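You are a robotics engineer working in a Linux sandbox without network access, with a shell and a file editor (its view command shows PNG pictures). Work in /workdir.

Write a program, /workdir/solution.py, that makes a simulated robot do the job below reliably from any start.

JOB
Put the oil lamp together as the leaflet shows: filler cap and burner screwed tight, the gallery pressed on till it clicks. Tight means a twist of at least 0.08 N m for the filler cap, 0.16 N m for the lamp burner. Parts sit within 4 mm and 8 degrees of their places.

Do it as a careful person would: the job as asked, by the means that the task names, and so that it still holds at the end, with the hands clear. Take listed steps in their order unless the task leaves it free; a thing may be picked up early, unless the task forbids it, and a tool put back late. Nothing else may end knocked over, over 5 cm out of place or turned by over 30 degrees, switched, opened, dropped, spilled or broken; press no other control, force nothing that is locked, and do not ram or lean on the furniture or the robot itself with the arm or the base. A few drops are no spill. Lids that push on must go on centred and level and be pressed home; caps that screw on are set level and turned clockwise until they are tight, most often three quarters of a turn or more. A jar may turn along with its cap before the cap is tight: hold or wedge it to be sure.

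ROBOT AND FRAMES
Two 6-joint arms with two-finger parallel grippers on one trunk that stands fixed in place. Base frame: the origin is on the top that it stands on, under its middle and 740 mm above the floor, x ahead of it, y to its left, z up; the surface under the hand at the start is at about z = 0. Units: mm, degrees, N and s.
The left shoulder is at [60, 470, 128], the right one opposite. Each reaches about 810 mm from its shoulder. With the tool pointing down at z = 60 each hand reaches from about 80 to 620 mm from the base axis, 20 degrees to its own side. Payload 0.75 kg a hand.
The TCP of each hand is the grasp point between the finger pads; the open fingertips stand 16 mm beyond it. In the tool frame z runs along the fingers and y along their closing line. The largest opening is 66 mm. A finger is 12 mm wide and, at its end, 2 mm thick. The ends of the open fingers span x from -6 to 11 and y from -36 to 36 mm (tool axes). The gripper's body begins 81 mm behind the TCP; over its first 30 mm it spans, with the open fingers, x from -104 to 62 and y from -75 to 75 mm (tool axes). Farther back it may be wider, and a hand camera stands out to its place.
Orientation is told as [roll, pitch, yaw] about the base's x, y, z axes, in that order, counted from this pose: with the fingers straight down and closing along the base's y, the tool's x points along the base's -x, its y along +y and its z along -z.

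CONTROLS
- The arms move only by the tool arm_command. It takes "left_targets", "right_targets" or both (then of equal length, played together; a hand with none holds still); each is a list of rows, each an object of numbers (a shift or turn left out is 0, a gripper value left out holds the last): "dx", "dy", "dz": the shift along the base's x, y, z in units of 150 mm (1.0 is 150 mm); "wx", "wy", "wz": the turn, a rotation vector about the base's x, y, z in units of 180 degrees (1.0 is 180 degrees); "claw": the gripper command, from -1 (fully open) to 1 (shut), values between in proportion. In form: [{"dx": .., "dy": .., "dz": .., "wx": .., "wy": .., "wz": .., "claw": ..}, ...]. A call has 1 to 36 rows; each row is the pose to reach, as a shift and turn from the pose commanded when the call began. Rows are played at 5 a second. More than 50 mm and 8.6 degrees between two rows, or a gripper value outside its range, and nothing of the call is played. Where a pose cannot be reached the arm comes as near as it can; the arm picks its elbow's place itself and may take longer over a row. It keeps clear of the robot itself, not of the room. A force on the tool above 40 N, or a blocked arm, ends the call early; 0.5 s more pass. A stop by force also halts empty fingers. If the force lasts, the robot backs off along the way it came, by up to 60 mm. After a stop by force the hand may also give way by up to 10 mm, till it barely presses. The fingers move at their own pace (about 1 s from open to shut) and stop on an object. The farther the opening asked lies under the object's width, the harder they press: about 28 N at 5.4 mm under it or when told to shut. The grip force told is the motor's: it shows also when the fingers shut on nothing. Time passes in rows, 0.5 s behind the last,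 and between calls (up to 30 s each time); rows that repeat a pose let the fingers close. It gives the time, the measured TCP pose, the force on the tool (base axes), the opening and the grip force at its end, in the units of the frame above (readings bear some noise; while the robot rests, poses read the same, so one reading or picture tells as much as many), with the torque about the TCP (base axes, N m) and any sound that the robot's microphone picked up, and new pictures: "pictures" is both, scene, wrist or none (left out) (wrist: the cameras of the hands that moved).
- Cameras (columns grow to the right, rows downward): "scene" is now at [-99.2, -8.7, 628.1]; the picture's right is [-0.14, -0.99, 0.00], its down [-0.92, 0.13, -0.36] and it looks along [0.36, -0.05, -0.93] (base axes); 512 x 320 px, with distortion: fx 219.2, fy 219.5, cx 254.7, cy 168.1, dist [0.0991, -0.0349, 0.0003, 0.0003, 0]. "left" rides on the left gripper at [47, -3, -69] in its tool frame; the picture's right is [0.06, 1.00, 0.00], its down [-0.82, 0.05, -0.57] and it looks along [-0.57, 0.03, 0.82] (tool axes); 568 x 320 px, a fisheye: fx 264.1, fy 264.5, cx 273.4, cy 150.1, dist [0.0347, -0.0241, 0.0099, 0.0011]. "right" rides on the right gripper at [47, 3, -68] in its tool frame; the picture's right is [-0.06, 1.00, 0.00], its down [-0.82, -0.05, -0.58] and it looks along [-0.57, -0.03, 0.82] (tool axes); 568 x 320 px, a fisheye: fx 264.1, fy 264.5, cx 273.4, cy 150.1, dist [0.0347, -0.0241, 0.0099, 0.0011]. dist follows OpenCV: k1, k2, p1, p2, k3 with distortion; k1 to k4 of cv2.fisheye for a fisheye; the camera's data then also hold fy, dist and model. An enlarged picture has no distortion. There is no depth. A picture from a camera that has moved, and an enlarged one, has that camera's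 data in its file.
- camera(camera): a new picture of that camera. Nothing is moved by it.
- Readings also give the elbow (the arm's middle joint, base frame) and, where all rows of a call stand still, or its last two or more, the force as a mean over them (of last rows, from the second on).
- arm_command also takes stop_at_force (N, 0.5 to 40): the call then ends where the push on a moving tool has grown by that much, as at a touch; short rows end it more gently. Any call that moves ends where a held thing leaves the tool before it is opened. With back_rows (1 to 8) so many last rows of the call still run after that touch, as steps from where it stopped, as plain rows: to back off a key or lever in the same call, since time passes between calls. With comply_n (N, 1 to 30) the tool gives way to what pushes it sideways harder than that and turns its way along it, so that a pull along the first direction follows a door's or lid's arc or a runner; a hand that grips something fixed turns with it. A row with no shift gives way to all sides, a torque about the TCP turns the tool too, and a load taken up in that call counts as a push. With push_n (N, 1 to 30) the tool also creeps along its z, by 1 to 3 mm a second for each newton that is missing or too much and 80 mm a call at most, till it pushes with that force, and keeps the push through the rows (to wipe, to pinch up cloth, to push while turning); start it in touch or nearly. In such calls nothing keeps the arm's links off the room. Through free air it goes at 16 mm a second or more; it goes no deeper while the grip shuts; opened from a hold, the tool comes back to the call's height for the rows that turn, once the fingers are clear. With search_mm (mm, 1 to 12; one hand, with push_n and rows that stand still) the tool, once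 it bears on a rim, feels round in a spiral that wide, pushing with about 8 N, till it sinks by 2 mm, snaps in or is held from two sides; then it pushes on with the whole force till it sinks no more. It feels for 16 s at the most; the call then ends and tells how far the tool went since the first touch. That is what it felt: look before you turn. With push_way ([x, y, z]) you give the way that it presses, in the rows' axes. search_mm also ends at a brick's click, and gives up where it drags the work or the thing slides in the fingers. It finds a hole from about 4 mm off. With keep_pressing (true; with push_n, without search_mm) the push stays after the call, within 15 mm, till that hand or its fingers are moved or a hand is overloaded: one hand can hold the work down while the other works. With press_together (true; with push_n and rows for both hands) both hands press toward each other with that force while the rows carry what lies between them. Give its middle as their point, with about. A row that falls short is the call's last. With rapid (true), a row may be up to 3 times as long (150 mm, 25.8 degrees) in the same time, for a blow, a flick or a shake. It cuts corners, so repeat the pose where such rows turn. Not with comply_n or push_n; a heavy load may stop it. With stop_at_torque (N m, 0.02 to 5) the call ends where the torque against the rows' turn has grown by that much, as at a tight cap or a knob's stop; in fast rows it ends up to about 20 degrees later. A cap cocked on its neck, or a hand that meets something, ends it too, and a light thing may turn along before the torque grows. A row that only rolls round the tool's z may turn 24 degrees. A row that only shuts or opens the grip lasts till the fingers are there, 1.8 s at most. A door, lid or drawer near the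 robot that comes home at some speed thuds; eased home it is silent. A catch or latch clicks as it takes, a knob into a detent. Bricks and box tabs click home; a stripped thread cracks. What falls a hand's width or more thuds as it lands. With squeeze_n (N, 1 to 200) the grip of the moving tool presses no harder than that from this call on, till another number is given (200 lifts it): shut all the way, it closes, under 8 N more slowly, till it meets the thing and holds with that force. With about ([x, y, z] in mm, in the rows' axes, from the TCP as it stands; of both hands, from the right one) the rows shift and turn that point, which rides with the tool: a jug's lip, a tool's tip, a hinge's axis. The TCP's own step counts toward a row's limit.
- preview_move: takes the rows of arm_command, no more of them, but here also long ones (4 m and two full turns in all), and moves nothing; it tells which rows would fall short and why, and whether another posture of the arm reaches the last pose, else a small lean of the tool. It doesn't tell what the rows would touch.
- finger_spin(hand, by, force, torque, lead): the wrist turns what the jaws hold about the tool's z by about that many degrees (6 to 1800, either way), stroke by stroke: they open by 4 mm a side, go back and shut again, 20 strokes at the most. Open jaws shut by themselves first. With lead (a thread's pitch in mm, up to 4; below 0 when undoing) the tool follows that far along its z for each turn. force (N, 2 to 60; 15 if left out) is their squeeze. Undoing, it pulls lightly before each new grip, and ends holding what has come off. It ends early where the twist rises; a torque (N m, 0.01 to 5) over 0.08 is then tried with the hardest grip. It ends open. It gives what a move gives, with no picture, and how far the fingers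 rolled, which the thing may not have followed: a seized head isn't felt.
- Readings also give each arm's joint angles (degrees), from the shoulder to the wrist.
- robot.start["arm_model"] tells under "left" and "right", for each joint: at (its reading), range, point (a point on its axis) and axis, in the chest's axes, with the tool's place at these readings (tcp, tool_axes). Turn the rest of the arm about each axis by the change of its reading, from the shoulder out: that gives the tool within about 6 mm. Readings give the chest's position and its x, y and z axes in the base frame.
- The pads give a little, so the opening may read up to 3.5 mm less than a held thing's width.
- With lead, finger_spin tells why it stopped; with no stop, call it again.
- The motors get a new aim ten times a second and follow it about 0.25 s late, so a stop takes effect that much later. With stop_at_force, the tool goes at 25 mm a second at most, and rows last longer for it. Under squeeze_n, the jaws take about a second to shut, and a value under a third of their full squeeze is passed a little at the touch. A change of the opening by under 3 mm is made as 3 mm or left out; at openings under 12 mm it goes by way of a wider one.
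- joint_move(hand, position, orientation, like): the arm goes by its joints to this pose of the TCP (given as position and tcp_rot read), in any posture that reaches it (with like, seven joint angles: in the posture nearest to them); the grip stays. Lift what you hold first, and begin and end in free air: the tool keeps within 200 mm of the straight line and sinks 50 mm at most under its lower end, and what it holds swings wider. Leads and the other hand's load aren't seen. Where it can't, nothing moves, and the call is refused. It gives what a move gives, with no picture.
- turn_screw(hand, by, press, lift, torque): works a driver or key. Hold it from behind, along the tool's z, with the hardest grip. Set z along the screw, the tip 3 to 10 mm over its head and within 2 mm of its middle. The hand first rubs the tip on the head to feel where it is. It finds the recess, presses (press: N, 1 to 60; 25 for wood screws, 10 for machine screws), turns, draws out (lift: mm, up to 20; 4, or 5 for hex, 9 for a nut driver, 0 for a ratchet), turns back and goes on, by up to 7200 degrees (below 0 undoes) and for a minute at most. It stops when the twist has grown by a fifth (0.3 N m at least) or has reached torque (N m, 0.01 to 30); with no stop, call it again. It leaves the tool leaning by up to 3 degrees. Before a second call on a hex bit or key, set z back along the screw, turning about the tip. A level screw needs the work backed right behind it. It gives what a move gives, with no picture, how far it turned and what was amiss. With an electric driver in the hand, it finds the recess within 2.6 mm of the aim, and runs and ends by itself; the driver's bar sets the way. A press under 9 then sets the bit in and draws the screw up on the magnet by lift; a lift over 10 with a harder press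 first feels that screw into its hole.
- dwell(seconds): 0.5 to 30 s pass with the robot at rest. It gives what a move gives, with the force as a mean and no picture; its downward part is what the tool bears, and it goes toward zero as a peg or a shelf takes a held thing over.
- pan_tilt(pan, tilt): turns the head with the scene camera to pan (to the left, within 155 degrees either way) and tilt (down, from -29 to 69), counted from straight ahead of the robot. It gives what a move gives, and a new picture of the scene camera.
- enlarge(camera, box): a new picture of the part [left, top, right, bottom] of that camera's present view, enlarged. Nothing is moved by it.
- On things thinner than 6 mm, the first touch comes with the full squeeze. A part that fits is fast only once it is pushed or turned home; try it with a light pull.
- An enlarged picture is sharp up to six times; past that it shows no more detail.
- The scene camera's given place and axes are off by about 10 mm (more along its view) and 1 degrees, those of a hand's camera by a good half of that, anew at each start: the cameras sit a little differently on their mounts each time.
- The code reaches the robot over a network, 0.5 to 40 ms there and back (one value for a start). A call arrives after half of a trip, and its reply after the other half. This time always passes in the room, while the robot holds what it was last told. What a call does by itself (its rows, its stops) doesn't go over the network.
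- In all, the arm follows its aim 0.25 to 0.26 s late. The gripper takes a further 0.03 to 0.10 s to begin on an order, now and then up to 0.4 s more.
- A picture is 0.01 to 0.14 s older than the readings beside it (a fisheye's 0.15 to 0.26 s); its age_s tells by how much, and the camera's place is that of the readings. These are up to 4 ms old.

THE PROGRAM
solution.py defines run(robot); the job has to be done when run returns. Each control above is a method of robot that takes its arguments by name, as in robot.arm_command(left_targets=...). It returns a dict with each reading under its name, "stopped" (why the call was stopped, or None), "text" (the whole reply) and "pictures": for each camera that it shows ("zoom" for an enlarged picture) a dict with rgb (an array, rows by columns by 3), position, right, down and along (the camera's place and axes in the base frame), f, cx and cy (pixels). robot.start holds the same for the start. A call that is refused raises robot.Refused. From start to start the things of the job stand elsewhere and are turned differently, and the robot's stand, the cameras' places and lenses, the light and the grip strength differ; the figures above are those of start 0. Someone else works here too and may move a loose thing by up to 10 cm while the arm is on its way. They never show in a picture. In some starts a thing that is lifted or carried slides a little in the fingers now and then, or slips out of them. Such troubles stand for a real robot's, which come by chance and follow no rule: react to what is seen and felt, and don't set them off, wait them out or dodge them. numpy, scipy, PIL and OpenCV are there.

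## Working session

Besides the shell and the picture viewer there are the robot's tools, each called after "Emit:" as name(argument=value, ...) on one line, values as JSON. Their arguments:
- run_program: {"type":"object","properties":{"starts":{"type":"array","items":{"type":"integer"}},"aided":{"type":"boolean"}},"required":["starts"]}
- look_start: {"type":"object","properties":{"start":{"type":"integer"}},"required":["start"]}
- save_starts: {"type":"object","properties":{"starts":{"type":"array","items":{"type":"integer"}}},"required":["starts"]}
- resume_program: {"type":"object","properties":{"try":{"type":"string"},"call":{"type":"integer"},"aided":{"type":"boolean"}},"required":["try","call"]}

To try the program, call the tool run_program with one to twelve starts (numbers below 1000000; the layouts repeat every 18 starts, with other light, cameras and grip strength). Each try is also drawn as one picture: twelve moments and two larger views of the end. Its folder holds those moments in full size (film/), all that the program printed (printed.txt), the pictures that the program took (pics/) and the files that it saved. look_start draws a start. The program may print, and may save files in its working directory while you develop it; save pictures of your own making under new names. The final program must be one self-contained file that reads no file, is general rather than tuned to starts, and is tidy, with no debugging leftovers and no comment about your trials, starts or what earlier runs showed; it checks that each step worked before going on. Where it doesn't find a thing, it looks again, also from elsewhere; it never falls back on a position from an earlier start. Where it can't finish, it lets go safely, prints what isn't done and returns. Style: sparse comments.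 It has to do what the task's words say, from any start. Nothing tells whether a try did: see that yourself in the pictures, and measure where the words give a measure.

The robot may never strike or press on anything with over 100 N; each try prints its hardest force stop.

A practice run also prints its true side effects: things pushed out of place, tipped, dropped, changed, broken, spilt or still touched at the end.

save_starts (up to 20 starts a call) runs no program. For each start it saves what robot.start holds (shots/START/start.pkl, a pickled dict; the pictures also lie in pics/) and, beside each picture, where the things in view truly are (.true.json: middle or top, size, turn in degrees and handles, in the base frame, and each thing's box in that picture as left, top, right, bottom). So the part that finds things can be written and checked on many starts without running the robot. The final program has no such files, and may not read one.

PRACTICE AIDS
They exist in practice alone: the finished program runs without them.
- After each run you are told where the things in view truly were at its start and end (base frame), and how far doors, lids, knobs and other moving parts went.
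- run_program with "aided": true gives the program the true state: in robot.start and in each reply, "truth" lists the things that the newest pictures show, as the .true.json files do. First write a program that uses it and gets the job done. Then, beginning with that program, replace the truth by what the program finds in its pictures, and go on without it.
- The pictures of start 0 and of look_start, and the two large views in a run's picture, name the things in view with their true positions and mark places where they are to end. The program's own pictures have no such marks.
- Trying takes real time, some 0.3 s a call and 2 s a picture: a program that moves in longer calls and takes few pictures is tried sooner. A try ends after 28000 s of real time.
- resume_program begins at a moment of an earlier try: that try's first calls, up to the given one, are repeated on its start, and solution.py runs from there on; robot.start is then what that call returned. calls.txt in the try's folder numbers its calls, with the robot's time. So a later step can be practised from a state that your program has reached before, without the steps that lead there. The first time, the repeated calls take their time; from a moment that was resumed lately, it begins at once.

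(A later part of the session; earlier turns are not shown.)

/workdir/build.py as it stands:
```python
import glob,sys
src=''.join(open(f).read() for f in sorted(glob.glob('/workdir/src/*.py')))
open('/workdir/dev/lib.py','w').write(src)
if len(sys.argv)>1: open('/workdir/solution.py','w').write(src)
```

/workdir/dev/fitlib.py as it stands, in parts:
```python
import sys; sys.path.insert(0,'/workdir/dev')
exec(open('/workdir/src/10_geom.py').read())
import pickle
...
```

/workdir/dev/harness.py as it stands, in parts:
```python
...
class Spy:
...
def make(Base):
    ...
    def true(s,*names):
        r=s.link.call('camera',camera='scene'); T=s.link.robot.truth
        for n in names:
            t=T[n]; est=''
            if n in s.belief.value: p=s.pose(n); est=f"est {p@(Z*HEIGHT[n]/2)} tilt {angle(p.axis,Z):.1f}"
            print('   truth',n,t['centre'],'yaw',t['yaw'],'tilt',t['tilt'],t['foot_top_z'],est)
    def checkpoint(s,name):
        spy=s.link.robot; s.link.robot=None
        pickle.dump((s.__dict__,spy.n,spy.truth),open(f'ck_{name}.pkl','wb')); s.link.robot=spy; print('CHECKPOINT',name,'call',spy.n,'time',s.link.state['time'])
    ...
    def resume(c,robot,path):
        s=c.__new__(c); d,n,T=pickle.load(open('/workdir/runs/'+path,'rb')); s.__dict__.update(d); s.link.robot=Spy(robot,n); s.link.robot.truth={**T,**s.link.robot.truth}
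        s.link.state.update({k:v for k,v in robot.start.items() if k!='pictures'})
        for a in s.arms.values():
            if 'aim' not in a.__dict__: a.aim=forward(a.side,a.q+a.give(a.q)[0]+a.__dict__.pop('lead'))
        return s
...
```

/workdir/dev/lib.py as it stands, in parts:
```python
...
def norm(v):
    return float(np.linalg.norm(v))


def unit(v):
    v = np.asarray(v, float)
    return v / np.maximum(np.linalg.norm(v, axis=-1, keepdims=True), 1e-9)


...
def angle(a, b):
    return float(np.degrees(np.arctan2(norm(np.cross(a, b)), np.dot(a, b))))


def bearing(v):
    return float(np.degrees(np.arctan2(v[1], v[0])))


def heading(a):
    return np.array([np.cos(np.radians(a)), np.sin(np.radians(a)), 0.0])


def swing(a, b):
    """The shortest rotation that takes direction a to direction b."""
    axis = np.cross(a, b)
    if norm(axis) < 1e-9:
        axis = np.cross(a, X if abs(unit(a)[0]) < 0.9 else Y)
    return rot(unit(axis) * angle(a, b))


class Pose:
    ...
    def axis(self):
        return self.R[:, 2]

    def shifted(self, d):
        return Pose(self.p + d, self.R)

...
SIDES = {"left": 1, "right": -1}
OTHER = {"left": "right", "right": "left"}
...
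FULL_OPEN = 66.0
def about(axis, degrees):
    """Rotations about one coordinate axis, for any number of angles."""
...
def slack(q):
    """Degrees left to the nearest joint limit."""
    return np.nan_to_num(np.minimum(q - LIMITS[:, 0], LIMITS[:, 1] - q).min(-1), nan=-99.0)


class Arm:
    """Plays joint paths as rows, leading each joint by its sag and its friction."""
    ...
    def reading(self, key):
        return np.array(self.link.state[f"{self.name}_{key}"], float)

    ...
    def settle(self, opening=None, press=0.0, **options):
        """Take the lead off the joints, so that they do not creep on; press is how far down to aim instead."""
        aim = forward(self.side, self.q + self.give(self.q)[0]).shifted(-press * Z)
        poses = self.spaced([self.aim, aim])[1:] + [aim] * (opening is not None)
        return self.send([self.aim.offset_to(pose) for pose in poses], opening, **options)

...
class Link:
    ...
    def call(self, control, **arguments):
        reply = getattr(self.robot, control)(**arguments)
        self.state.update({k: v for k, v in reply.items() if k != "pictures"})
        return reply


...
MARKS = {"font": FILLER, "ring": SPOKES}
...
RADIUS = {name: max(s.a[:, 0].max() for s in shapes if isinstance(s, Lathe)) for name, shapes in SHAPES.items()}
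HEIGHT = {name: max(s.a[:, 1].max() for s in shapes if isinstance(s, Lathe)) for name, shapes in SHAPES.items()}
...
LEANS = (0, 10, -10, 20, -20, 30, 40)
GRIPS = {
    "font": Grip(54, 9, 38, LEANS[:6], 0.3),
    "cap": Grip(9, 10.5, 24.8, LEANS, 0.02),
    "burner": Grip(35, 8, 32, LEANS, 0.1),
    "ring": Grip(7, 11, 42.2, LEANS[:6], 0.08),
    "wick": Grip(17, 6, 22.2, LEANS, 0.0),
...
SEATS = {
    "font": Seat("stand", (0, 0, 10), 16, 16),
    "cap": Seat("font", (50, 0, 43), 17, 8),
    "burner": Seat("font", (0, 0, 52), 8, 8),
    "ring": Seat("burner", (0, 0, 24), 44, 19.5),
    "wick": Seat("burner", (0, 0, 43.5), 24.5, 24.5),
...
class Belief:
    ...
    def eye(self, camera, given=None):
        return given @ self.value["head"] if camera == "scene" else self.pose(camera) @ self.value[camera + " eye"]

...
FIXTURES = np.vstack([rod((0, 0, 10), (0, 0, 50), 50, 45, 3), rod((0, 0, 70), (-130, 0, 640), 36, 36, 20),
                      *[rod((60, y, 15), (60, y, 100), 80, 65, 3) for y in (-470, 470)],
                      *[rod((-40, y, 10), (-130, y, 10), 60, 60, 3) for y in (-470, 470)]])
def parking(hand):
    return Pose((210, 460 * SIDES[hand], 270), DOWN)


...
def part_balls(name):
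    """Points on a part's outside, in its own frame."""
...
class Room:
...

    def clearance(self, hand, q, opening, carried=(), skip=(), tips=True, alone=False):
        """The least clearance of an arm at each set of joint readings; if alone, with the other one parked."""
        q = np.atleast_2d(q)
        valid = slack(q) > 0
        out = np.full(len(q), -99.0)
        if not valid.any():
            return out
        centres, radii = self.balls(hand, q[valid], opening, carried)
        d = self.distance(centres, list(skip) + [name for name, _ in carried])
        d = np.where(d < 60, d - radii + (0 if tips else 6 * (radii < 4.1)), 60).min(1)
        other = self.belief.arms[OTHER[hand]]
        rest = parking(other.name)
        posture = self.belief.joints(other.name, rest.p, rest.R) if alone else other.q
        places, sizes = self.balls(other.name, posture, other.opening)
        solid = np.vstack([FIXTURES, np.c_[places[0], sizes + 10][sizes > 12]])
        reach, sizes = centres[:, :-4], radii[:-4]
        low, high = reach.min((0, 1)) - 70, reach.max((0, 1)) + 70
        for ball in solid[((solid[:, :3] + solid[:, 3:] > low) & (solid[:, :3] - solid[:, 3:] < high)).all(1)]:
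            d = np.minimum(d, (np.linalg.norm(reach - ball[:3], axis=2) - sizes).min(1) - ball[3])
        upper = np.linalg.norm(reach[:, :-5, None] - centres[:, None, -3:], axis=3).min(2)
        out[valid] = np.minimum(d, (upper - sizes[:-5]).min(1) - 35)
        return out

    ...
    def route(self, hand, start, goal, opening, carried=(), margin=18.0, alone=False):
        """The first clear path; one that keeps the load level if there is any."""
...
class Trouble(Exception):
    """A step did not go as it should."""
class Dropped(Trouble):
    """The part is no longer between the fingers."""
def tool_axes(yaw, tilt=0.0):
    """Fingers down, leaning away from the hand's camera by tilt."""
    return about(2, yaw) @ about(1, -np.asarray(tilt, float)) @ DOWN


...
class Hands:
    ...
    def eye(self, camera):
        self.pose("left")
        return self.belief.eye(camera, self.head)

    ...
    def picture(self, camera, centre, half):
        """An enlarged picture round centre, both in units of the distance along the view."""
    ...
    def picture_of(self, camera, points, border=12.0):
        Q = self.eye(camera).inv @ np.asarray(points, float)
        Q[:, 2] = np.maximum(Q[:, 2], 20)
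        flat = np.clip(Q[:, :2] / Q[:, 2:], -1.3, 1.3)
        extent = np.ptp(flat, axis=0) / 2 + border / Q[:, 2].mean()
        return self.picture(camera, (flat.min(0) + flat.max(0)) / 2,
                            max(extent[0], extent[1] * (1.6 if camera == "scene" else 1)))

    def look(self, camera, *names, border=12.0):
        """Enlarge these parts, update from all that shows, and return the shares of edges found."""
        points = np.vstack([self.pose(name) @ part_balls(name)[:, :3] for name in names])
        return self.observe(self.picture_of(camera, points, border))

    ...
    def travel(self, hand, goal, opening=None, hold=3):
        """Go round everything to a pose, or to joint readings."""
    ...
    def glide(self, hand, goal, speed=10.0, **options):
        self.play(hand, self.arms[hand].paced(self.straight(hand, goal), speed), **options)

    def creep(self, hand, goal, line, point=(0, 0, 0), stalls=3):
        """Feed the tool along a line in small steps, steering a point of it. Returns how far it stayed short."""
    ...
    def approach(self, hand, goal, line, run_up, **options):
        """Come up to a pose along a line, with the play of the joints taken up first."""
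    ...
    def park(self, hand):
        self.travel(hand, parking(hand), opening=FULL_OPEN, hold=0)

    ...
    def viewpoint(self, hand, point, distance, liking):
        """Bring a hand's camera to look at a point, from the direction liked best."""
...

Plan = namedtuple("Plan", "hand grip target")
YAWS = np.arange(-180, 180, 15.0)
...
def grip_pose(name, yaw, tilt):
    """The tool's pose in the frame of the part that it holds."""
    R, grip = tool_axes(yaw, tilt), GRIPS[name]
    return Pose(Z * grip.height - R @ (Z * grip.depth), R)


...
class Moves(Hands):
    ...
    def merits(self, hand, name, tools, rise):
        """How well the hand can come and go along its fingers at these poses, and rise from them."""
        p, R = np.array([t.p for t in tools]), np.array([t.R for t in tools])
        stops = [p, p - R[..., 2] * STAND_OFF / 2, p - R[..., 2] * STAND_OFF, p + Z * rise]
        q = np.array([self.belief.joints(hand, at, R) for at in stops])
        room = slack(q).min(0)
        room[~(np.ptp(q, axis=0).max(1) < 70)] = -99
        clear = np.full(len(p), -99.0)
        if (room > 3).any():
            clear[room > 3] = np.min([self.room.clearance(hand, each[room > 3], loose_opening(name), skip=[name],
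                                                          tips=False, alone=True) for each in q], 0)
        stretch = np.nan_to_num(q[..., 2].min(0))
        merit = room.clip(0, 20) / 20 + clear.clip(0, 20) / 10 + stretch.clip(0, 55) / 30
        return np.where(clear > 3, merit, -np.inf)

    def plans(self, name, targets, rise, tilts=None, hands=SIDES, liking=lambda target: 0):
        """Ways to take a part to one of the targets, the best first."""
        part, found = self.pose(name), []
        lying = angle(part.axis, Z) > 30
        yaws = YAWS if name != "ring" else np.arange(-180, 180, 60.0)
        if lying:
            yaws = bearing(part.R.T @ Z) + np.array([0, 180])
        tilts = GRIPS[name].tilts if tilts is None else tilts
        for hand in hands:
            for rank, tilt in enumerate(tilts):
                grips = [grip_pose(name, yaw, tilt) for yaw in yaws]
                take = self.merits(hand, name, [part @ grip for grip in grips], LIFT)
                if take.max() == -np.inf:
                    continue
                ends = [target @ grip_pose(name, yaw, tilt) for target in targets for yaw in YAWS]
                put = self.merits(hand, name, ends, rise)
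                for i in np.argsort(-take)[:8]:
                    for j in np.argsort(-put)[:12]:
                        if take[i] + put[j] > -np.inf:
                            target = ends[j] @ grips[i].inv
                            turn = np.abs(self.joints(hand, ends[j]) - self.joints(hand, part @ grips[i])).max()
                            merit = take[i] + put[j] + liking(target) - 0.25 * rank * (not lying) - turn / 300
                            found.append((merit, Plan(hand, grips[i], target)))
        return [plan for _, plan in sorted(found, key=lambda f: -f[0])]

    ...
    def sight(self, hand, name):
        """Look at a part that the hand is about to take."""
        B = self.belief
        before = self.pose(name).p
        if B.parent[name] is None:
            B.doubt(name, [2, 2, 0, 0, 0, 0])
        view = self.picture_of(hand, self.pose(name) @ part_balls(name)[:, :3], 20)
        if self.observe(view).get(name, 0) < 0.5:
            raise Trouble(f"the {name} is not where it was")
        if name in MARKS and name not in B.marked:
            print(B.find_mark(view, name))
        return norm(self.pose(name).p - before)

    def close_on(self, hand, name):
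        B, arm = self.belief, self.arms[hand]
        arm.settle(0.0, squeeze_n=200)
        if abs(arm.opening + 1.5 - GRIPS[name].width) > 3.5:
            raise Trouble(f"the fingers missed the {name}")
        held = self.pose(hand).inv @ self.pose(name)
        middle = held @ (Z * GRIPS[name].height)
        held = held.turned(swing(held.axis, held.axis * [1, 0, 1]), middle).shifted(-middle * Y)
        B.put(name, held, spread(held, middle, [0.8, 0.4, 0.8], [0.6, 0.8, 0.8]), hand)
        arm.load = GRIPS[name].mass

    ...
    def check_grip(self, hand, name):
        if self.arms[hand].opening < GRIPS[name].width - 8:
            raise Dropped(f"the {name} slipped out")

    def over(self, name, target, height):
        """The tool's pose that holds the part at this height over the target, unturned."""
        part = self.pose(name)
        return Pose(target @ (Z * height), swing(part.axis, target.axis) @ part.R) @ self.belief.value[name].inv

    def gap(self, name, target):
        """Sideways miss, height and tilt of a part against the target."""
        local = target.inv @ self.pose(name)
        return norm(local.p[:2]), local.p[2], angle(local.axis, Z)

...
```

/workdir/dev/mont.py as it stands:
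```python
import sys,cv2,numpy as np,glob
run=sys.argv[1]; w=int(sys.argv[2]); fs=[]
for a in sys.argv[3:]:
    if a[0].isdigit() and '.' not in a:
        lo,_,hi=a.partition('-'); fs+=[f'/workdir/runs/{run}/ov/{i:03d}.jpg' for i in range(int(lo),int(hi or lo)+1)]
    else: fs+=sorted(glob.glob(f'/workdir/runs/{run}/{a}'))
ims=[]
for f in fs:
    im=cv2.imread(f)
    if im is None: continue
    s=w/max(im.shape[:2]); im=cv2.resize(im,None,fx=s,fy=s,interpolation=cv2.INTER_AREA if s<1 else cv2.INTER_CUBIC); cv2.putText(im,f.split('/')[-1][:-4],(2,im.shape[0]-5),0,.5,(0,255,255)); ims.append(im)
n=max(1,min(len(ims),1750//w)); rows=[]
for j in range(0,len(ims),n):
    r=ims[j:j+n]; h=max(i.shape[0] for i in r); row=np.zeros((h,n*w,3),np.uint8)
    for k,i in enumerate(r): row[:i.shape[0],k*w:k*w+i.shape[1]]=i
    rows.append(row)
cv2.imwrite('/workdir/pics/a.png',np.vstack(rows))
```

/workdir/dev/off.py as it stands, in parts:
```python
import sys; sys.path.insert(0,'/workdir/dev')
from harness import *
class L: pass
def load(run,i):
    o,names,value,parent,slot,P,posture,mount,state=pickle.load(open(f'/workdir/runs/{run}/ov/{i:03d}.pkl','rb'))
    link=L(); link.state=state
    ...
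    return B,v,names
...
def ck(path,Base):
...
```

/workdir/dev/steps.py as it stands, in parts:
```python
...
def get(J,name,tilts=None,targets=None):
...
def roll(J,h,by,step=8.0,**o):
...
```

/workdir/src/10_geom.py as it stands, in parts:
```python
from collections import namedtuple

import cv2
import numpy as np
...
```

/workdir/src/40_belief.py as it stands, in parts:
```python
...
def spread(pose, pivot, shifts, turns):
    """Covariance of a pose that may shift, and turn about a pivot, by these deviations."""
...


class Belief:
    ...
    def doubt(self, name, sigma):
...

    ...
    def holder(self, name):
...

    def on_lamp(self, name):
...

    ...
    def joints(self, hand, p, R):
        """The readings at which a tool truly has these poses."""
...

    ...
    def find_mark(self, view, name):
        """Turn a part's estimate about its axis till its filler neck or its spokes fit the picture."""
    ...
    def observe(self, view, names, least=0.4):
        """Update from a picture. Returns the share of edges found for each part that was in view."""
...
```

View /workdir/pics/a.png

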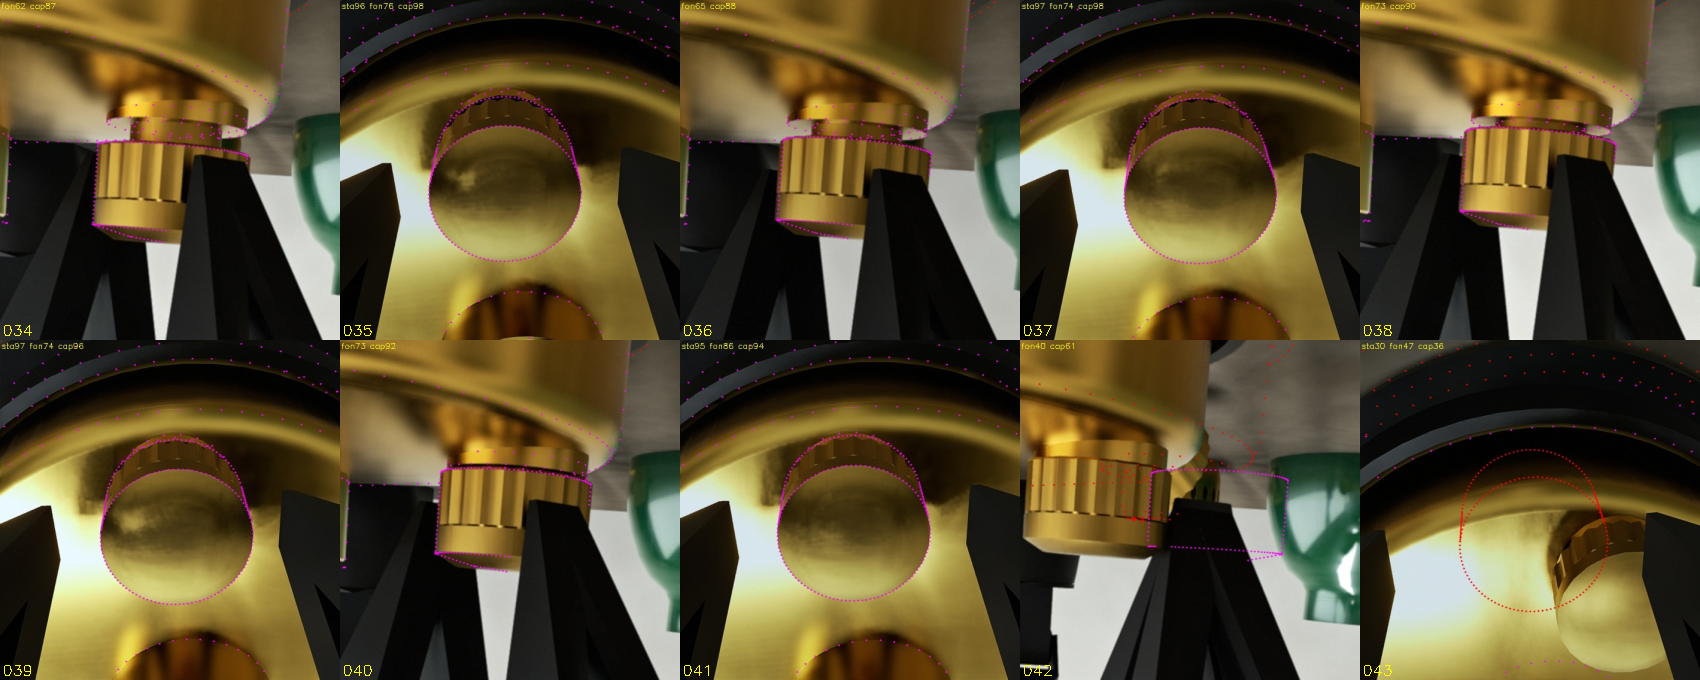

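```bash
cd /workdir
python3 - <<'EOF'
s=open('src/50_room.py').read()
s=s.replace('''    def clearance(self, hand''','''    def free(self, spots, skip):
        """Width of bare table round each spot."""
        B = self.belief
        things = [(B.pose(name) @ (Z * HEIGHT[name] / 2), max(RADIUS[name], HEIGHT[name] / 2.5))
                  for name in B.parts if name != skip and not B.holder(name)]
        things += [(ball[:3], ball[3]) for ball in FIXTURES if ball[2] < 100]
        d = np.min([np.linalg.norm((spots - p)[:, :2], axis=1) - r for p, r in things], 0)
        for pose, half in self.furniture:
            d = np.minimum(d, np.linalg.norm(np.maximum(np.abs(pose.inv @ spots) - half, 0)[:, :2], axis=1))
        return d

    def clearance(self, hand''')
open('src/50_room.py','w').write(s)
EOF
cat > src/70_moves.py <<'EOF'


# ---------------------------------------------------------------- picking up and putting down

Plan = namedtuple("Plan", "hand grip target")
YAWS = np.arange(-180, 180, 15.0)
STAND_OFF, LIFT = 55.0, 30.0
RAISING_TILTS = (66, 62, 70, 58, -50, -54)


def grip_pose(name, yaw, tilt):
    """The tool's pose in the frame of the part that it holds."""
    R, grip = tool_axes(yaw, tilt), GRIPS[name]
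    return Pose(Z * grip.height - R @ (Z * grip.depth), R)


def backed(tool, distance):
    return tool.shifted(-distance * tool.axis)


def loose_opening(name):
    return min(FULL_OPEN, GRIPS[name].width + 14)


class Moves(Hands):
    def seat(self, name):
        return self.pose(SEATS[name].on) @ Pose(SEATS[name].at)

    def lying(self, name):
        return angle(self.pose(name).axis, Z) > 30

    def merits(self, hand, name, tools, rise):
        """How well the hand can come and go along its fingers at these poses, and rise from them."""
        p, R = np.array([t.p for t in tools]), np.array([t.R for t in tools])
        stops = [p, p - R[..., 2] * STAND_OFF / 2, p - R[..., 2] * STAND_OFF, p + Z * rise]
        q = np.array([self.belief.joints(hand, at, R) for at in stops])
        room = slack(q).min(0)
        room[~(np.ptp(q, axis=0).max(1) < 70)] = -99
        clear = np.full(len(p), -99.0)
        if (room > 3).any():
            clear[room > 3] = np.min([self.room.clearance(hand, each[room > 3], loose_opening(name), skip=[name],
                                                          tips=False, alone=True) for each in q], 0)
        stretch = np.nan_to_num(q[..., 2].min(0))
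        merit = room.clip(0, 20) / 20 + clear.clip(0, 20) / 10 + stretch.clip(0, 55) / 30
        return np.where(clear > 3, merit, -np.inf)

    def grips(self, name, part, tilt):
        yaws = np.arange(-180, 180, 60.0) if name == "ring" else YAWS
        if angle(part.axis, Z) > 30:
            yaws = bearing(part.R.T @ Z) + np.array([0, 180])
        return [grip_pose(name, yaw, tilt) for yaw in yaws]

    def reach(self, hand, name, part, tilts, rise=LIFT):
        """The merit of the best grip on a part at this pose."""
        return max(self.merits(hand, name, [part @ grip for grip in self.grips(name, part, tilt)], rise).max()
                   for tilt in tilts)

    def plans(self, name, targets, rise, tilts, liking=lambda plan: 0):
        """Ways to take a part to one of the targets, the best first."""
        part, found = self.pose(name), []
        for hand in SIDES:
            for rank, tilt in enumerate(tilts):
                grips = self.grips(name, part, tilt)
                take = self.merits(hand, name, [part @ grip for grip in grips], LIFT)
                if take.max() == -np.inf:
                    continue
                ends = [target @ grip for target in targets for grip in self.grips(name, target, tilt)]
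                put = self.merits(hand, name, ends, rise)
                for i in np.argsort(-take)[:12]:
                    for j in np.argsort(-put)[:24]:
                        if take[i] + put[j] > -np.inf:
                            plan = Plan(hand, grips[i], ends[j] @ grips[i].inv)
                            turn = np.abs(self.joints(hand, ends[j]) - self.joints(hand, part @ grips[i])).max()
                            found.append((take[i] + put[j] + liking(plan) - 0.25 * rank - turn / 300, plan))
        return [plan for _, plan in sorted(found, key=lambda f: -f[0])]

    def choose(self, name, targets, rise, tilts, **options):
        """The best plan with a clear way for the load."""
        part = self.pose(name)
        for plan in self.plans(name, targets, rise, tilts, **options)[:30]:
            start, goal = (self.joints(plan.hand, (pose @ plan.grip).shifted(Z * up))
                           for pose, up in ((part, LIFT), (plan.target, rise)))
            load = [(name, plan.grip.inv)]
            if self.room.route(plan.hand, start, goal, GRIPS[name].width, load, alone=True) is not None:
                return plan
        return None

    def make_room(self, hand):
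        other = OTHER[hand]
        if norm(self.pose(other).p - parking(other).p) > 40:
            self.park(other)

    def sight(self, hand, name):
        """Look at a part that the hand is about to take."""
        B = self.belief
        if B.parent[name] is None:
            B.doubt(name, [2, 2, 0, 0, 0, 0])
        view = self.picture_of(hand, self.pose(name) @ part_balls(name)[:, :3], 20)
        if self.observe(view).get(name, 0) < 0.5:
            raise Trouble(f"the {name} is not where it was")
        if name in MARKS and name not in B.marked:
            B.find_mark(view, name)

    def close_on(self, hand, name):
        B, arm = self.belief, self.arms[hand]
        arm.settle(0.0, squeeze_n=200)
        if abs(arm.opening + 1.5 - GRIPS[name].width) > 3.5:
            raise Trouble(f"the fingers missed the {name}")
        held = self.pose(hand).inv @ self.pose(name)
        middle = held @ (Z * GRIPS[name].height)
        held = held.turned(swing(held.axis, held.axis * [1, 0, 1]), middle).shifted(-middle * Y)
        B.put(name, held, spread(held, middle, [0.8, 0.4, 0.8], [0.6, 0.8, 0.8]), hand)
        arm.load = GRIPS[name].mass

    def take(self, name, plan):
        hand = plan.hand
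        self.make_room(hand)
        self.travel(hand, backed(self.pose(name) @ plan.grip, STAND_OFF), FULL_OPEN)
        self.sight(hand, name)
        goal = self.pose(name) @ plan.grip
        self.approach(hand, goal, goal.axis, 18, opening=loose_opening(name))
        self.sight(hand, name)
        goal = self.pose(name) @ plan.grip
        self.creep(hand, goal, goal.axis)
        self.close_on(hand, name)
        self.glide(hand, self.pose(hand).shifted(Z * LIFT), 8)
        self.check_grip(hand, name)

    def check_grip(self, hand, name):
        if self.arms[hand].opening < GRIPS[name].width - 8:
            raise Dropped(f"the {name} slipped out")

    def over(self, name, target, height):
        """The tool's pose that holds the part at this height over the target, unturned."""
        part = self.pose(name)
        return Pose(target.p + Z * height, swing(part.axis, target.axis) @ part.R) @ self.belief.value[name].inv

    def gap(self, name, target):
        """Sideways miss, height and tilt of a part against the target."""
        local = target.inv @ self.pose(name)
        return norm(local.p[:2]), local.p[2], angle(local.axis, Z)

    def loosen(self, name):
        """Allow for a held part having slid or swung in the fingers."""
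        held = self.belief.value[name]
        self.belief.doubt(name, spread(held, held @ (Z * GRIPS[name].height), [0.8, 0.2, 0.8], [0.4, 1.5, 0.4]))

    def back_off(self, hand):
        self.glide(hand, backed(self.pose(hand), STAND_OFF), 8)

    def set_down(self, hand, name, target):
        B, arm = self.belief, self.arms[hand]
        self.travel(hand, (target @ B.value[name].inv).shifted(Z * LIFT))
        self.check_grip(hand, name)
        self.loosen(name)
        self.look(hand, name)
        self.approach(hand, self.over(name, target, 0), -Z, 8)
        self.creep(hand, self.over(name, target, -2.5), -Z, B.value[name].p)
        pose = self.pose(name)
        arm.settle(loose_opening(name))
        arm.load = 0.0
        B.put(name, Pose(np.r_[pose.p[:2], target.p[2]], swing(pose.axis, target.axis) @ pose.R),
              [1.5, 1.5, 0.01, 0.01, 0.01, 2])
        self.back_off(hand)

    def relay(self, name, tilts, rise):
        """Stand a part where a hand can take it to its seat."""
        part = self.pose(name)
        hands = [hand for hand in SIDES if self.reach(hand, name, self.seat(name), tilts, rise) > -np.inf]
        spots = np.array([(x, y, 0) for x in range(90, 540, 30) for y in range(-330, 331, 30)], float)
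        free = self.room.free(spots, name) - RADIUS[name]
        order = np.argsort(np.linalg.norm(spots - part.p, axis=1) / 12 - free.clip(0, 70))
        targets = []
        for spot in spots[order[free[order] > 25]]:
            if len(targets) < 12 and all(norm(spot - t.p) > 50 for t in targets) and any(
                    self.reach(hand, name, Pose(spot), tilts[:1]) > 3 for hand in hands):
                targets.append(Pose(spot))
        plan = self.choose(name, targets, LIFT, RAISING_TILTS if self.lying(name) else LEANS)
        if plan is None:
            raise Trouble(f"no way to take the {name}")
        self.take(name, plan)
        self.set_down(plan.hand, name, plan.target)
EOF
cat > src/75_fit.py <<'EOF'


# ---------------------------------------------------------------- fitting and screwing

TIGHT = {"cap": 0.12, "burner": 0.2}


class Fitting(Moves):
    def lower(self, hand, name, height, **options):
        """Lower a held part onto its seat. Returns the height over the seat at which it stopped."""
        goal = self.over(name, self.seat(name), height)
        return height + self.creep(hand, goal, -Z, self.belief.value[name].p, **options)

    def look_at_joint(self, camera, name):
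        """Enlarge the place where a part meets its seat."""
        B, part, seat = self.belief, self.pose(name), self.seat(name)
        radius = 30 if name == "ring" else RADIUS[name]
        rim = np.array([radius * heading(a) for a in range(0, 360, 30)])
        points = np.vstack([part @ rim, part @ (rim + Z * min(HEIGHT[name], 60)), seat @ (rim - Z * 5)])
        B.doubt("stand", [0.3, 0.3, 0, 0, 0, 0])
        if B.on_lamp("font"):
            B.doubt("font", [0.3, 0.3, 0, 0, 0, 0.3])
        if B.parent[name] in self.arms:
            self.loosen(name)
        return self.observe(self.picture_of(camera, points, 14), [n for n in B.parts if n == name or B.on_lamp(n)])

    def watch(self, hand, name):
        """Bring the free hand to see the joint from the side that the working hand's camera judges worst."""
        other, point = OTHER[hand], self.seat(name) @ (Z * (SEATS[name].entry + 8))
        ray = unit((point - self.eye(hand).p) * [1, 1, 0])
        return self.viewpoint(other, point, 140 + RADIUS[name], lambda s: s[:, 2] + np.abs(np.cross(s, ray)[:, 2]))

    def twist(self, hand):
        return -float(self.arms[hand].reading("torque") @ self.arms[hand].pose.axis)

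    def release(self, hand, name):
        """Let go of a part that sits on its seat."""
        local = self.pose(SEATS[name].on).inv @ self.pose(name)
        self.arms[hand].settle(loose_opening(name))
        self.arms[hand].load = 0.0
        at = np.r_[SEATS[name].at[:2], local.p[2]]
        self.belief.put(name, Pose(at, swing(local.axis, Z) @ local.R), [0.2, 0.2, 1, 0.3, 0.3, 1], SEATS[name].on)

    def roll_room(self, hand, name):
        """How far the wrist is free to roll clockwise, and back."""
        arm = self.arms[hand]
        room = []
        for way in (-arm.side, arm.side):
            q = arm.q + np.arange(5, 350, 5.0)[:, None] * way * np.eye(6)[5]
            free = (np.abs(q[:, 5]) < 167) & (
                self.room.clearance(hand, q, loose_opening(name), skip=[name], tips=False) > 3)
            room.append(5.0 * np.argmin(free))
        return room

    def regrip(self, hand, name):
        """Open, roll back, and take the part again on its axis."""
        arm = self.arms[hand]
        self.release(hand, name)
        back = self.roll_room(hand, name)[1]
        for _ in range(2 if back else 0):
            arm.roll(-back / 2, 20)
        grip = grip_pose(name, bearing(-(self.pose(name).inv @ self.pose(hand)).R[:, 0]), 0)
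        self.approach(hand, self.pose(name) @ grip, -Z, 8)
        self.look_at_joint(hand, name)
        self.creep(hand, self.pose(name) @ grip, -Z)
        self.close_on(hand, name)
        arm.load = 0.0

    def stroke(self, hand, name):
        """Turn the held part clockwise. Returns how far, and whether its twist rose."""
        arm = self.arms[hand]
        start, span = arm.q[5], self.roll_room(hand, name)[0]
        arm.load = 0.0
        arm.settle(press=4)
        stopped = None
        for _ in range(2 if span else 0):
            stopped = stopped or arm.roll(span / 2, 8, stop_at_torque=TIGHT[name])
        print("stroke", span, abs(arm.q[5] - start), stopped, self.twist(hand))
        return abs(arm.q[5] - start), bool(stopped) and "torque" in stopped

    def screw(self, hand, name):
        firm_before = False
        for _ in range(14):
            turned, firm = self.stroke(hand, name)
            if firm and firm_before and turned < 30:
                return
            firm_before = firm
            self.regrip(hand, name)
        raise Trouble(f"the {name} does not get tight")
EOF
python3 build.py
cat > solution.py <<'EOF'
import sys; sys.path.insert(0,'/workdir/dev')
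from steps import *
def run(robot):
    J=make(Fitting).resume(robot,'026_start0/ck_cap720.pkl'); B=J.belief
    h='right'; a=J.arms[h]; n='cap'
    J.regrip(h,n); J.screw(h,n); J.release(h,n); J.true('cap','font','stand'); J.back_off(h)
    J.look_at_joint('left',n); print(np.array(J.gap(n,J.seat(n))))
    B.put('shade',Pose((325,-389,0)),[1,1,.01,.01,.01,.01])
    J.checkpoint('cap')
    n='burner'; t=time.time()
    J.relay(n,(0,),28); print(time.time()-t); J.true(n)
    J.checkpoint('upright')
EOF
```

```text
(no output)
```

Emit:
resume_program(try="026_start0", call=162, aided=true)

```text
start 0: the program crashed; ended at 263 s after 56 calls; force stops 0; side effects: none; picture: runs/027_start0/film.png
truly, at the start (base frame, mm): iron lamp stand middle [244.0, -6.0, 13.0], turned -98.0 degrees; brass lamp font middle [114.0, 200.0, 30.0], turned -25.0 degrees; shade ring middle [308.0, 244.0, 6.0], turned -100.0 degrees; round wick middle [99.0, -141.0, 13.0], turned -26.0 degrees; flame spreader middle [379.0, -199.0, 16.0], turned 174.0 degrees; glass chimney middle [92.0, -231.0, 75.0], turned -21.0 degrees; green lamp shade middle [352.0, -330.0, 44.0], turned 121.0 degrees; filler cap middle [367.0, -88.0, 8.0], turned 21.0 degrees; lamp burner middle [235.0, -176.0, 14.0], turned 160.0 degrees; chimney gallery middle [212.0, -393.0, 14.0], turned -97.0 degrees; drilled block middle [383.0, 80.0, 10.0], turned -90.0 degrees; oil lamp leaflet middle [554.0, 183.0, 133.0], turned -94.0 degrees
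truly, at the end (base frame, mm): iron lamp stand middle [244.0, -6.0, 13.0], turned -98.0 degrees; brass lamp font middle [243.0, -7.0, 40.0], turned 2.0 degrees; shade ring middle [308.0, 244.0, 6.0], turned -100.0 degrees; round wick middle [99.0, -141.0, 13.0], turned -26.0 degrees; flame spreader middle [379.0, -199.0, 16.0], turned 174.0 degrees; glass chimney middle [92.0, -231.0, 75.0], turned -21.0 degrees; green lamp shade middle [325.0, -389.0, 44.0], turned 121.0 degrees; filler cap middle [293.0, -6.0, 62.0], turned 39.0 degrees; lamp burner middle [235.0, -176.0, 14.0], turned 160.0 degrees; chimney gallery middle [212.0, -393.0, 14.0], turned -97.0 degrees; drilled block middle [383.0, 80.0, 10.0], turned -90.0 degrees; oil lamp leaflet middle [554.0, 183.0, 133.0], turned -94.0 degrees
stroke 155.0 154.59743614712178 None 0.04574844474524855
stroke 155.0 154.40709617793902 None -0.007392700094367321
   >> 197 arm_command stopped in row 7 (right hand): the torque grew by the amount asked; the commanded pose is now the measured one
stroke 135.0 45.45798591858157 stopped in row 7 (right hand): the torque grew by the amount asked; the commanded pose is now the measured one -0.09566899513112026
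   >> 214 arm_command stopped in row 3 (right hand): the torque grew by the amount asked; the commanded pose is now the measured one
stroke 130.0 5.122900420756025 stopped in row 3 (right hand): the torque grew by the amount asked; the commanded pose is now the measured one -0.16726796300859245
   truth cap [293.0, -6.0, 62.0] yaw 39.0 tilt 0 [54.0, 69.0] est [294.6  -6.2  62. ] tilt 0.1
   truth font [243.0, -7.0, 40.0] yaw 2.0 tilt 0 [10.0, 70.0] est [244.6  -6.1  40.5] tilt 0.1
   truth stand [244.0, -6.0, 13.0] yaw -98.0 tilt 0 [0.0, 26.0] est [243.8  -6.3  13. ] tilt 0.0
[0.2 0.  0.3]
CHECKPOINT cap call 218 time 263.4
Traceback (most recent call last):
  File "solution.py", line 11, in run
    J.relay(n,(0,),28); print(time.time()-t); J.true(n)
    ~~~~~~~^^^^^^^^^^^
  File "/workdir/dev/lib.py", line 1297, in relay
    raise Trouble(f"no way to take the {name}")
lib.Trouble: no way to take the burner
```

```bash
cd /workdir/dev; cat > an13.py <<'EOF'
from off import *
J=ck('027_start0/ck_cap.pkl',Fitting); B=J.belief; n='burner'
part=J.pose(n); print(part.p,part.axis)
for h in SIDES:
  for tilt in (58,66,75,85,95,-50,-58,-70,-90):
    gs=J.grips(n,part,tilt)
    out=[]
    for g in gs:
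        t=part@g; q=J.joints(h,t)
        if t.axis[2]<0: out.append((t.axis.round(2).tolist(),q.round().tolist(),round(float(J.room.clearance(h,q,46,skip=[n],tips=False,alone=True)[0]),1),J.merits(h,n,[t],30)))
    print(h,tilt,out,J.reach(h,n,Pose((300,-180,0)),[tilt]))
EOF
python3 an13.py
```

```text
[ 243.9 -207.4   23.4] [-0.1  0.9 -0.3]
left 58 [([0.12, -0.76, -0.64], [73.0, 44.0, 77.0, 36.0, 10.0, 137.0], -99.0, array([-inf]))] 4.655086639659341
left 66 [([0.1, -0.66, -0.74], [73.0, 46.0, 69.0, 15.0, 22.0, 159.0], -34.3, array([-inf]))] 3.548955090362587
left 75 [([0.08, -0.54, -0.84], [74.0, 50.0, 57.0, 8.0, 39.0, 166.0], -10.5, array([-inf]))] -inf
left 85 [([0.06, -0.39, -0.92], [74.0, 59.0, 37.0, 4.0, 60.0, 169.0], 6.1, array([2.]))] -inf
left 95 [([0.03, -0.22, -0.97], [74.0, nan, nan, nan, nan, nan], -99.0, array([-inf]))] -inf
left -50 [([0.13, -0.84, -0.53], [73.0, 44.0, 83.0, 121.0, 7.0, -127.0], -99.0, array([-inf]))] 4.077140618441418
left -58 [([0.12, -0.76, -0.64], [73.0, 44.0, 77.0, 36.0, 10.0, -43.0], -99.0, array([-inf]))] -inf
left -70 [([0.09, -0.61, -0.79], [73.0, 47.0, 64.0, 11.0, 30.0, -17.0], 1.1, array([-inf]))] -inf
left -90 [([0.05, -0.3, -0.95], [74.0, nan, nan, nan, nan, nan], -99.0, array([-inf]))] -inf
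right 58 [([0.12, -0.76, -0.64], [70.0, 39.0, 86.0, -21.0, 103.0, -21.0], -33.0, array([-inf]))] 4.833333333333333
right 66 [([0.1, -0.66, -0.74], [69.0, 34.0, 91.0, -18.0, 95.0, -22.0], -34.3, array([-inf]))] 3.8721866298079526
right 75 [([0.08, -0.54, -0.84], [67.0, 29.0, 97.0, -16.0, 86.0, -23.0], -10.5, array([-inf]))] -inf
right 85 [([0.06, -0.39, -0.92], [65.0, 23.0, 103.0, -12.0, 76.0, -26.0], 6.1, array([3.4]))] -inf
right 95 [([0.03, -0.22, -0.97], [62.0, 17.0, 110.0, -8.0, 66.0, -30.0], 10.3, array([3.9]))] -inf
right -50 [([0.13, -0.84, -0.53], [71.0, 45.0, 81.0, -23.0, 110.0, 159.0], -13.5, array([-inf]))] 4.833333333333333
right -58 [([0.12, -0.76, -0.64], [70.0, 39.0, 86.0, -21.0, 103.0, 159.0], -9.4, array([-inf]))] -inf
right -70 [([0.09, -0.61, -0.79], [68.0, 32.0, 93.0, -17.0, 91.0, 158.0], 1.1, array([-inf]))] -inf
right -90 [([0.05, -0.3, -0.95], [63.0, 20.0, 106.0, -10.0, 71.0, 153.0], 8.7, array([3.7]))] -inf
```

```bash
cd /workdir; python3 - <<'EOF'
s=open('src/70_moves.py').read()
i=s.index('    def relay(self')
s=s[:i]+'''    def spots(self, name):
        """Bare places on the table, the roomy and near ones first."""
        grid = np.array([(x, y, 0) for x in range(90, 540, 30) for y in range(-330, 331, 30)], float)
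        free = self.room.free(grid, name) - RADIUS[name]
        order = np.argsort(np.linalg.norm(grid - self.pose(name).p, axis=1) / 12 - free.clip(0, 70))
        found = []
        for spot in grid[order[free[order] > 25]]:
            if all(norm(spot - other) > 50 for other in found):
                found.append(spot)
        return found

    def relay(self, name, tilts, rise):
        """Bring a part one step nearer to standing where a hand can take it to its seat."""
        def suited(poses, hands, tilts):
            good = (pose for pose in poses if any(self.reach(hand, name, pose, tilts) > 3 for hand in hands))
            return list(islice(good, 12))

        part, spots = self.pose(name), self.spots(name)
        hands = [hand for hand in SIDES if self.reach(hand, name, self.seat(name), tilts, rise) > -np.inf]
        targets = suited(map(Pose, spots), hands, tilts[:1])
        plan = self.choose(name, targets, LIFT, RAISING_TILTS if self.lying(name) else LEANS)
        if plan is None and self.lying(name):
            middle = part @ (Z * GRIPS[name].height) * [1, 1, 0]
            poses = (part.turned(about(2, yaw), middle).shifted(spot - middle) for spot in spots for yaw in YAWS[::2])
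            plan = self.choose(name, suited(poses, SIDES, RAISING_TILTS[:1]), LIFT,
                               angle(part.axis, Z) - np.array([10, 0, 20, -10, 30]))
        if plan is None:
            raise Trouble(f"no way to take the {name}")
        self.take(name, plan)
        self.set_down(plan.hand, name, plan.target)
'''
s=s.replace('''        B.put(name, Pose(np.r_[pose.p[:2], target.p[2]], swing(pose.axis, target.axis) @ pose.R),
              [1.5, 1.5, 0.01, 0.01, 0.01, 2])
''','''        B.put(name, Pose(np.r_[pose.p[:2], target.p[2]], swing(pose.axis, target.axis) @ pose.R),
              [2, 2, 0.5, 1, 1, 4] if self.lying(name) else [1.5, 1.5, 0.01, 0.01, 0.01, 2])
''')
s=s.replace('''            B.doubt(name, [2, 2, 0, 0, 0, 0])''','''            B.doubt(name, [2, 2, 0, 0, 0, 3 * self.lying(name)])''')
open('src/70_moves.py','w').write(s)
s=open('src/10_geom.py').read()
s=s.replace("from collections import namedtuple\n","from collections import namedtuple\nfrom itertools import islice\n")
open('src/10_geom.py','w').write(s)
s=open('src/75_fit.py').read()
i=s.index('    def stroke(self')
s=s[:i]+'''    def stroke(self, hand, name):
        """Turn the held part clockwise. Returns the twist that it bore, if it came to a stop."""
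        arm = self.arms[hand]
        span = self.roll_room(hand, name)[0] - 10
        arm.load = 0.0
        arm.settle(press=4)
        stopped = None
        for _ in range(2 if span > 0 else 0):
            stopped = stopped or arm.roll(span / 2, 8, stop_at_torque=TIGHT[name])
        if not stopped or "torque" not in stopped:
            return 0.0
        # The stop lets the wrist spring back, so the last turn is a plain one, till the pads slip.
        arm.roll(14, 3.5)
        self.link.call("dwell", seconds=0.5)
        print("stroke", span, arm.q[5], self.twist(hand))
        return self.twist(hand)

    def screw(self, hand, name):
        firm = 0
        for _ in range(14):
            firm = firm + 1 if self.stroke(hand, name) > TIGHT[name] else 0
            if firm == 2:
                return
            self.make_room(hand)
            self.regrip(hand, name)
        raise Trouble(f"the {name} does not get tight")
'''
open('src/75_fit.py','w').write(s)
EOF
python3 build.py
cat > solution.py <<'EOF'
import sys; sys.path.insert(0,'/workdir/dev')
from steps import *
def run(robot):
    J=make(Fitting).resume(robot,'027_start0/ck_cap.pkl'); B=J.belief
    n='burner'
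    for k in range(2):
        t=time.time(); J.relay(n,(0,),28); print(time.time()-t); J.true(n)
    J.checkpoint('upright')
EOF
```

```text
(no output)
```

Emit:
resume_program(try="027_start0", call=218, aided=true)

```text
start 0: the program crashed; ended at 313 s after 42 calls; force stops 0; side effects: lamp burner is still touched; picture: runs/028_start0/film.png
truly, at the start (base frame, mm): iron lamp stand middle [244.0, -6.0, 13.0], turned -98.0 degrees; brass lamp font middle [114.0, 200.0, 30.0], turned -25.0 degrees; shade ring middle [308.0, 244.0, 6.0], turned -100.0 degrees; round wick middle [99.0, -141.0, 13.0], turned -26.0 degrees; flame spreader middle [379.0, -199.0, 16.0], turned 174.0 degrees; glass chimney middle [92.0, -231.0, 75.0], turned -21.0 degrees; green lamp shade middle [352.0, -330.0, 44.0], turned 121.0 degrees; filler cap middle [367.0, -88.0, 8.0], turned 21.0 degrees; lamp burner middle [235.0, -176.0, 14.0], turned 160.0 degrees; chimney gallery middle [212.0, -393.0, 14.0], turned -97.0 degrees; drilled block middle [383.0, 80.0, 10.0], turned -90.0 degrees; oil lamp leaflet middle [554.0, 183.0, 133.0], turned -94.0 degrees
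truly, at the end (base frame, mm): iron lamp stand middle [244.0, -6.0, 13.0], turned -98.0 degrees; brass lamp font middle [243.0, -7.0, 40.0], turned 2.0 degrees; shade ring middle [308.0, 244.0, 6.0], turned -100.0 degrees; round wick middle [99.0, -141.0, 13.0], turned -26.0 degrees; flame spreader middle [379.0, -199.0, 16.0], turned 174.0 degrees; glass chimney middle [92.0, -231.0, 75.0], turned -21.0 degrees; green lamp shade middle [325.0, -389.0, 44.0], turned 121.0 degrees; filler cap middle [293.0, -6.0, 62.0], turned 39.0 degrees; lamp burner middle [234.0, -270.0, 14.0], turned 127.0 degrees; chimney gallery middle [212.0, -393.0, 14.0], turned -97.0 degrees; drilled block middle [383.0, 80.0, 10.0], turned -90.0 degrees
28.696456909179688
   truth burner [234.0, -269.0, 14.0] yaw 127.0 tilt 109 [-28.0, 56.0] est [ 239.9 -270.6   12.9] tilt 108.0
Traceback (most recent call last):
  File "solution.py", line 7, in run
    t=time.time(); J.relay(n,(0,),28); print(time.time()-t); J.true(n)
                   ~~~~~~~^^^^^^^^^^^
  File "/workdir/dev/lib.py", line 1312, in relay
    self.take(name, plan)
    ~~~~~~~~~^^^^^^^^^^^^
  File "/workdir/dev/lib.py", line 1243, in take
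    self.close_on(hand, name)
    ~~~~~~~~~~~~~^^^^^^^^^^^^
  File "/workdir/dev/lib.py", line 1226, in close_on
    raise Trouble(f"the fingers missed the {name}")
lib.Trouble: the fingers missed the burner
```

```bash
cd /workdir; python3 dev/mont.py 028_start0 290 'ov/*.jpg' 'film/*'
```

```text
(no output)
```

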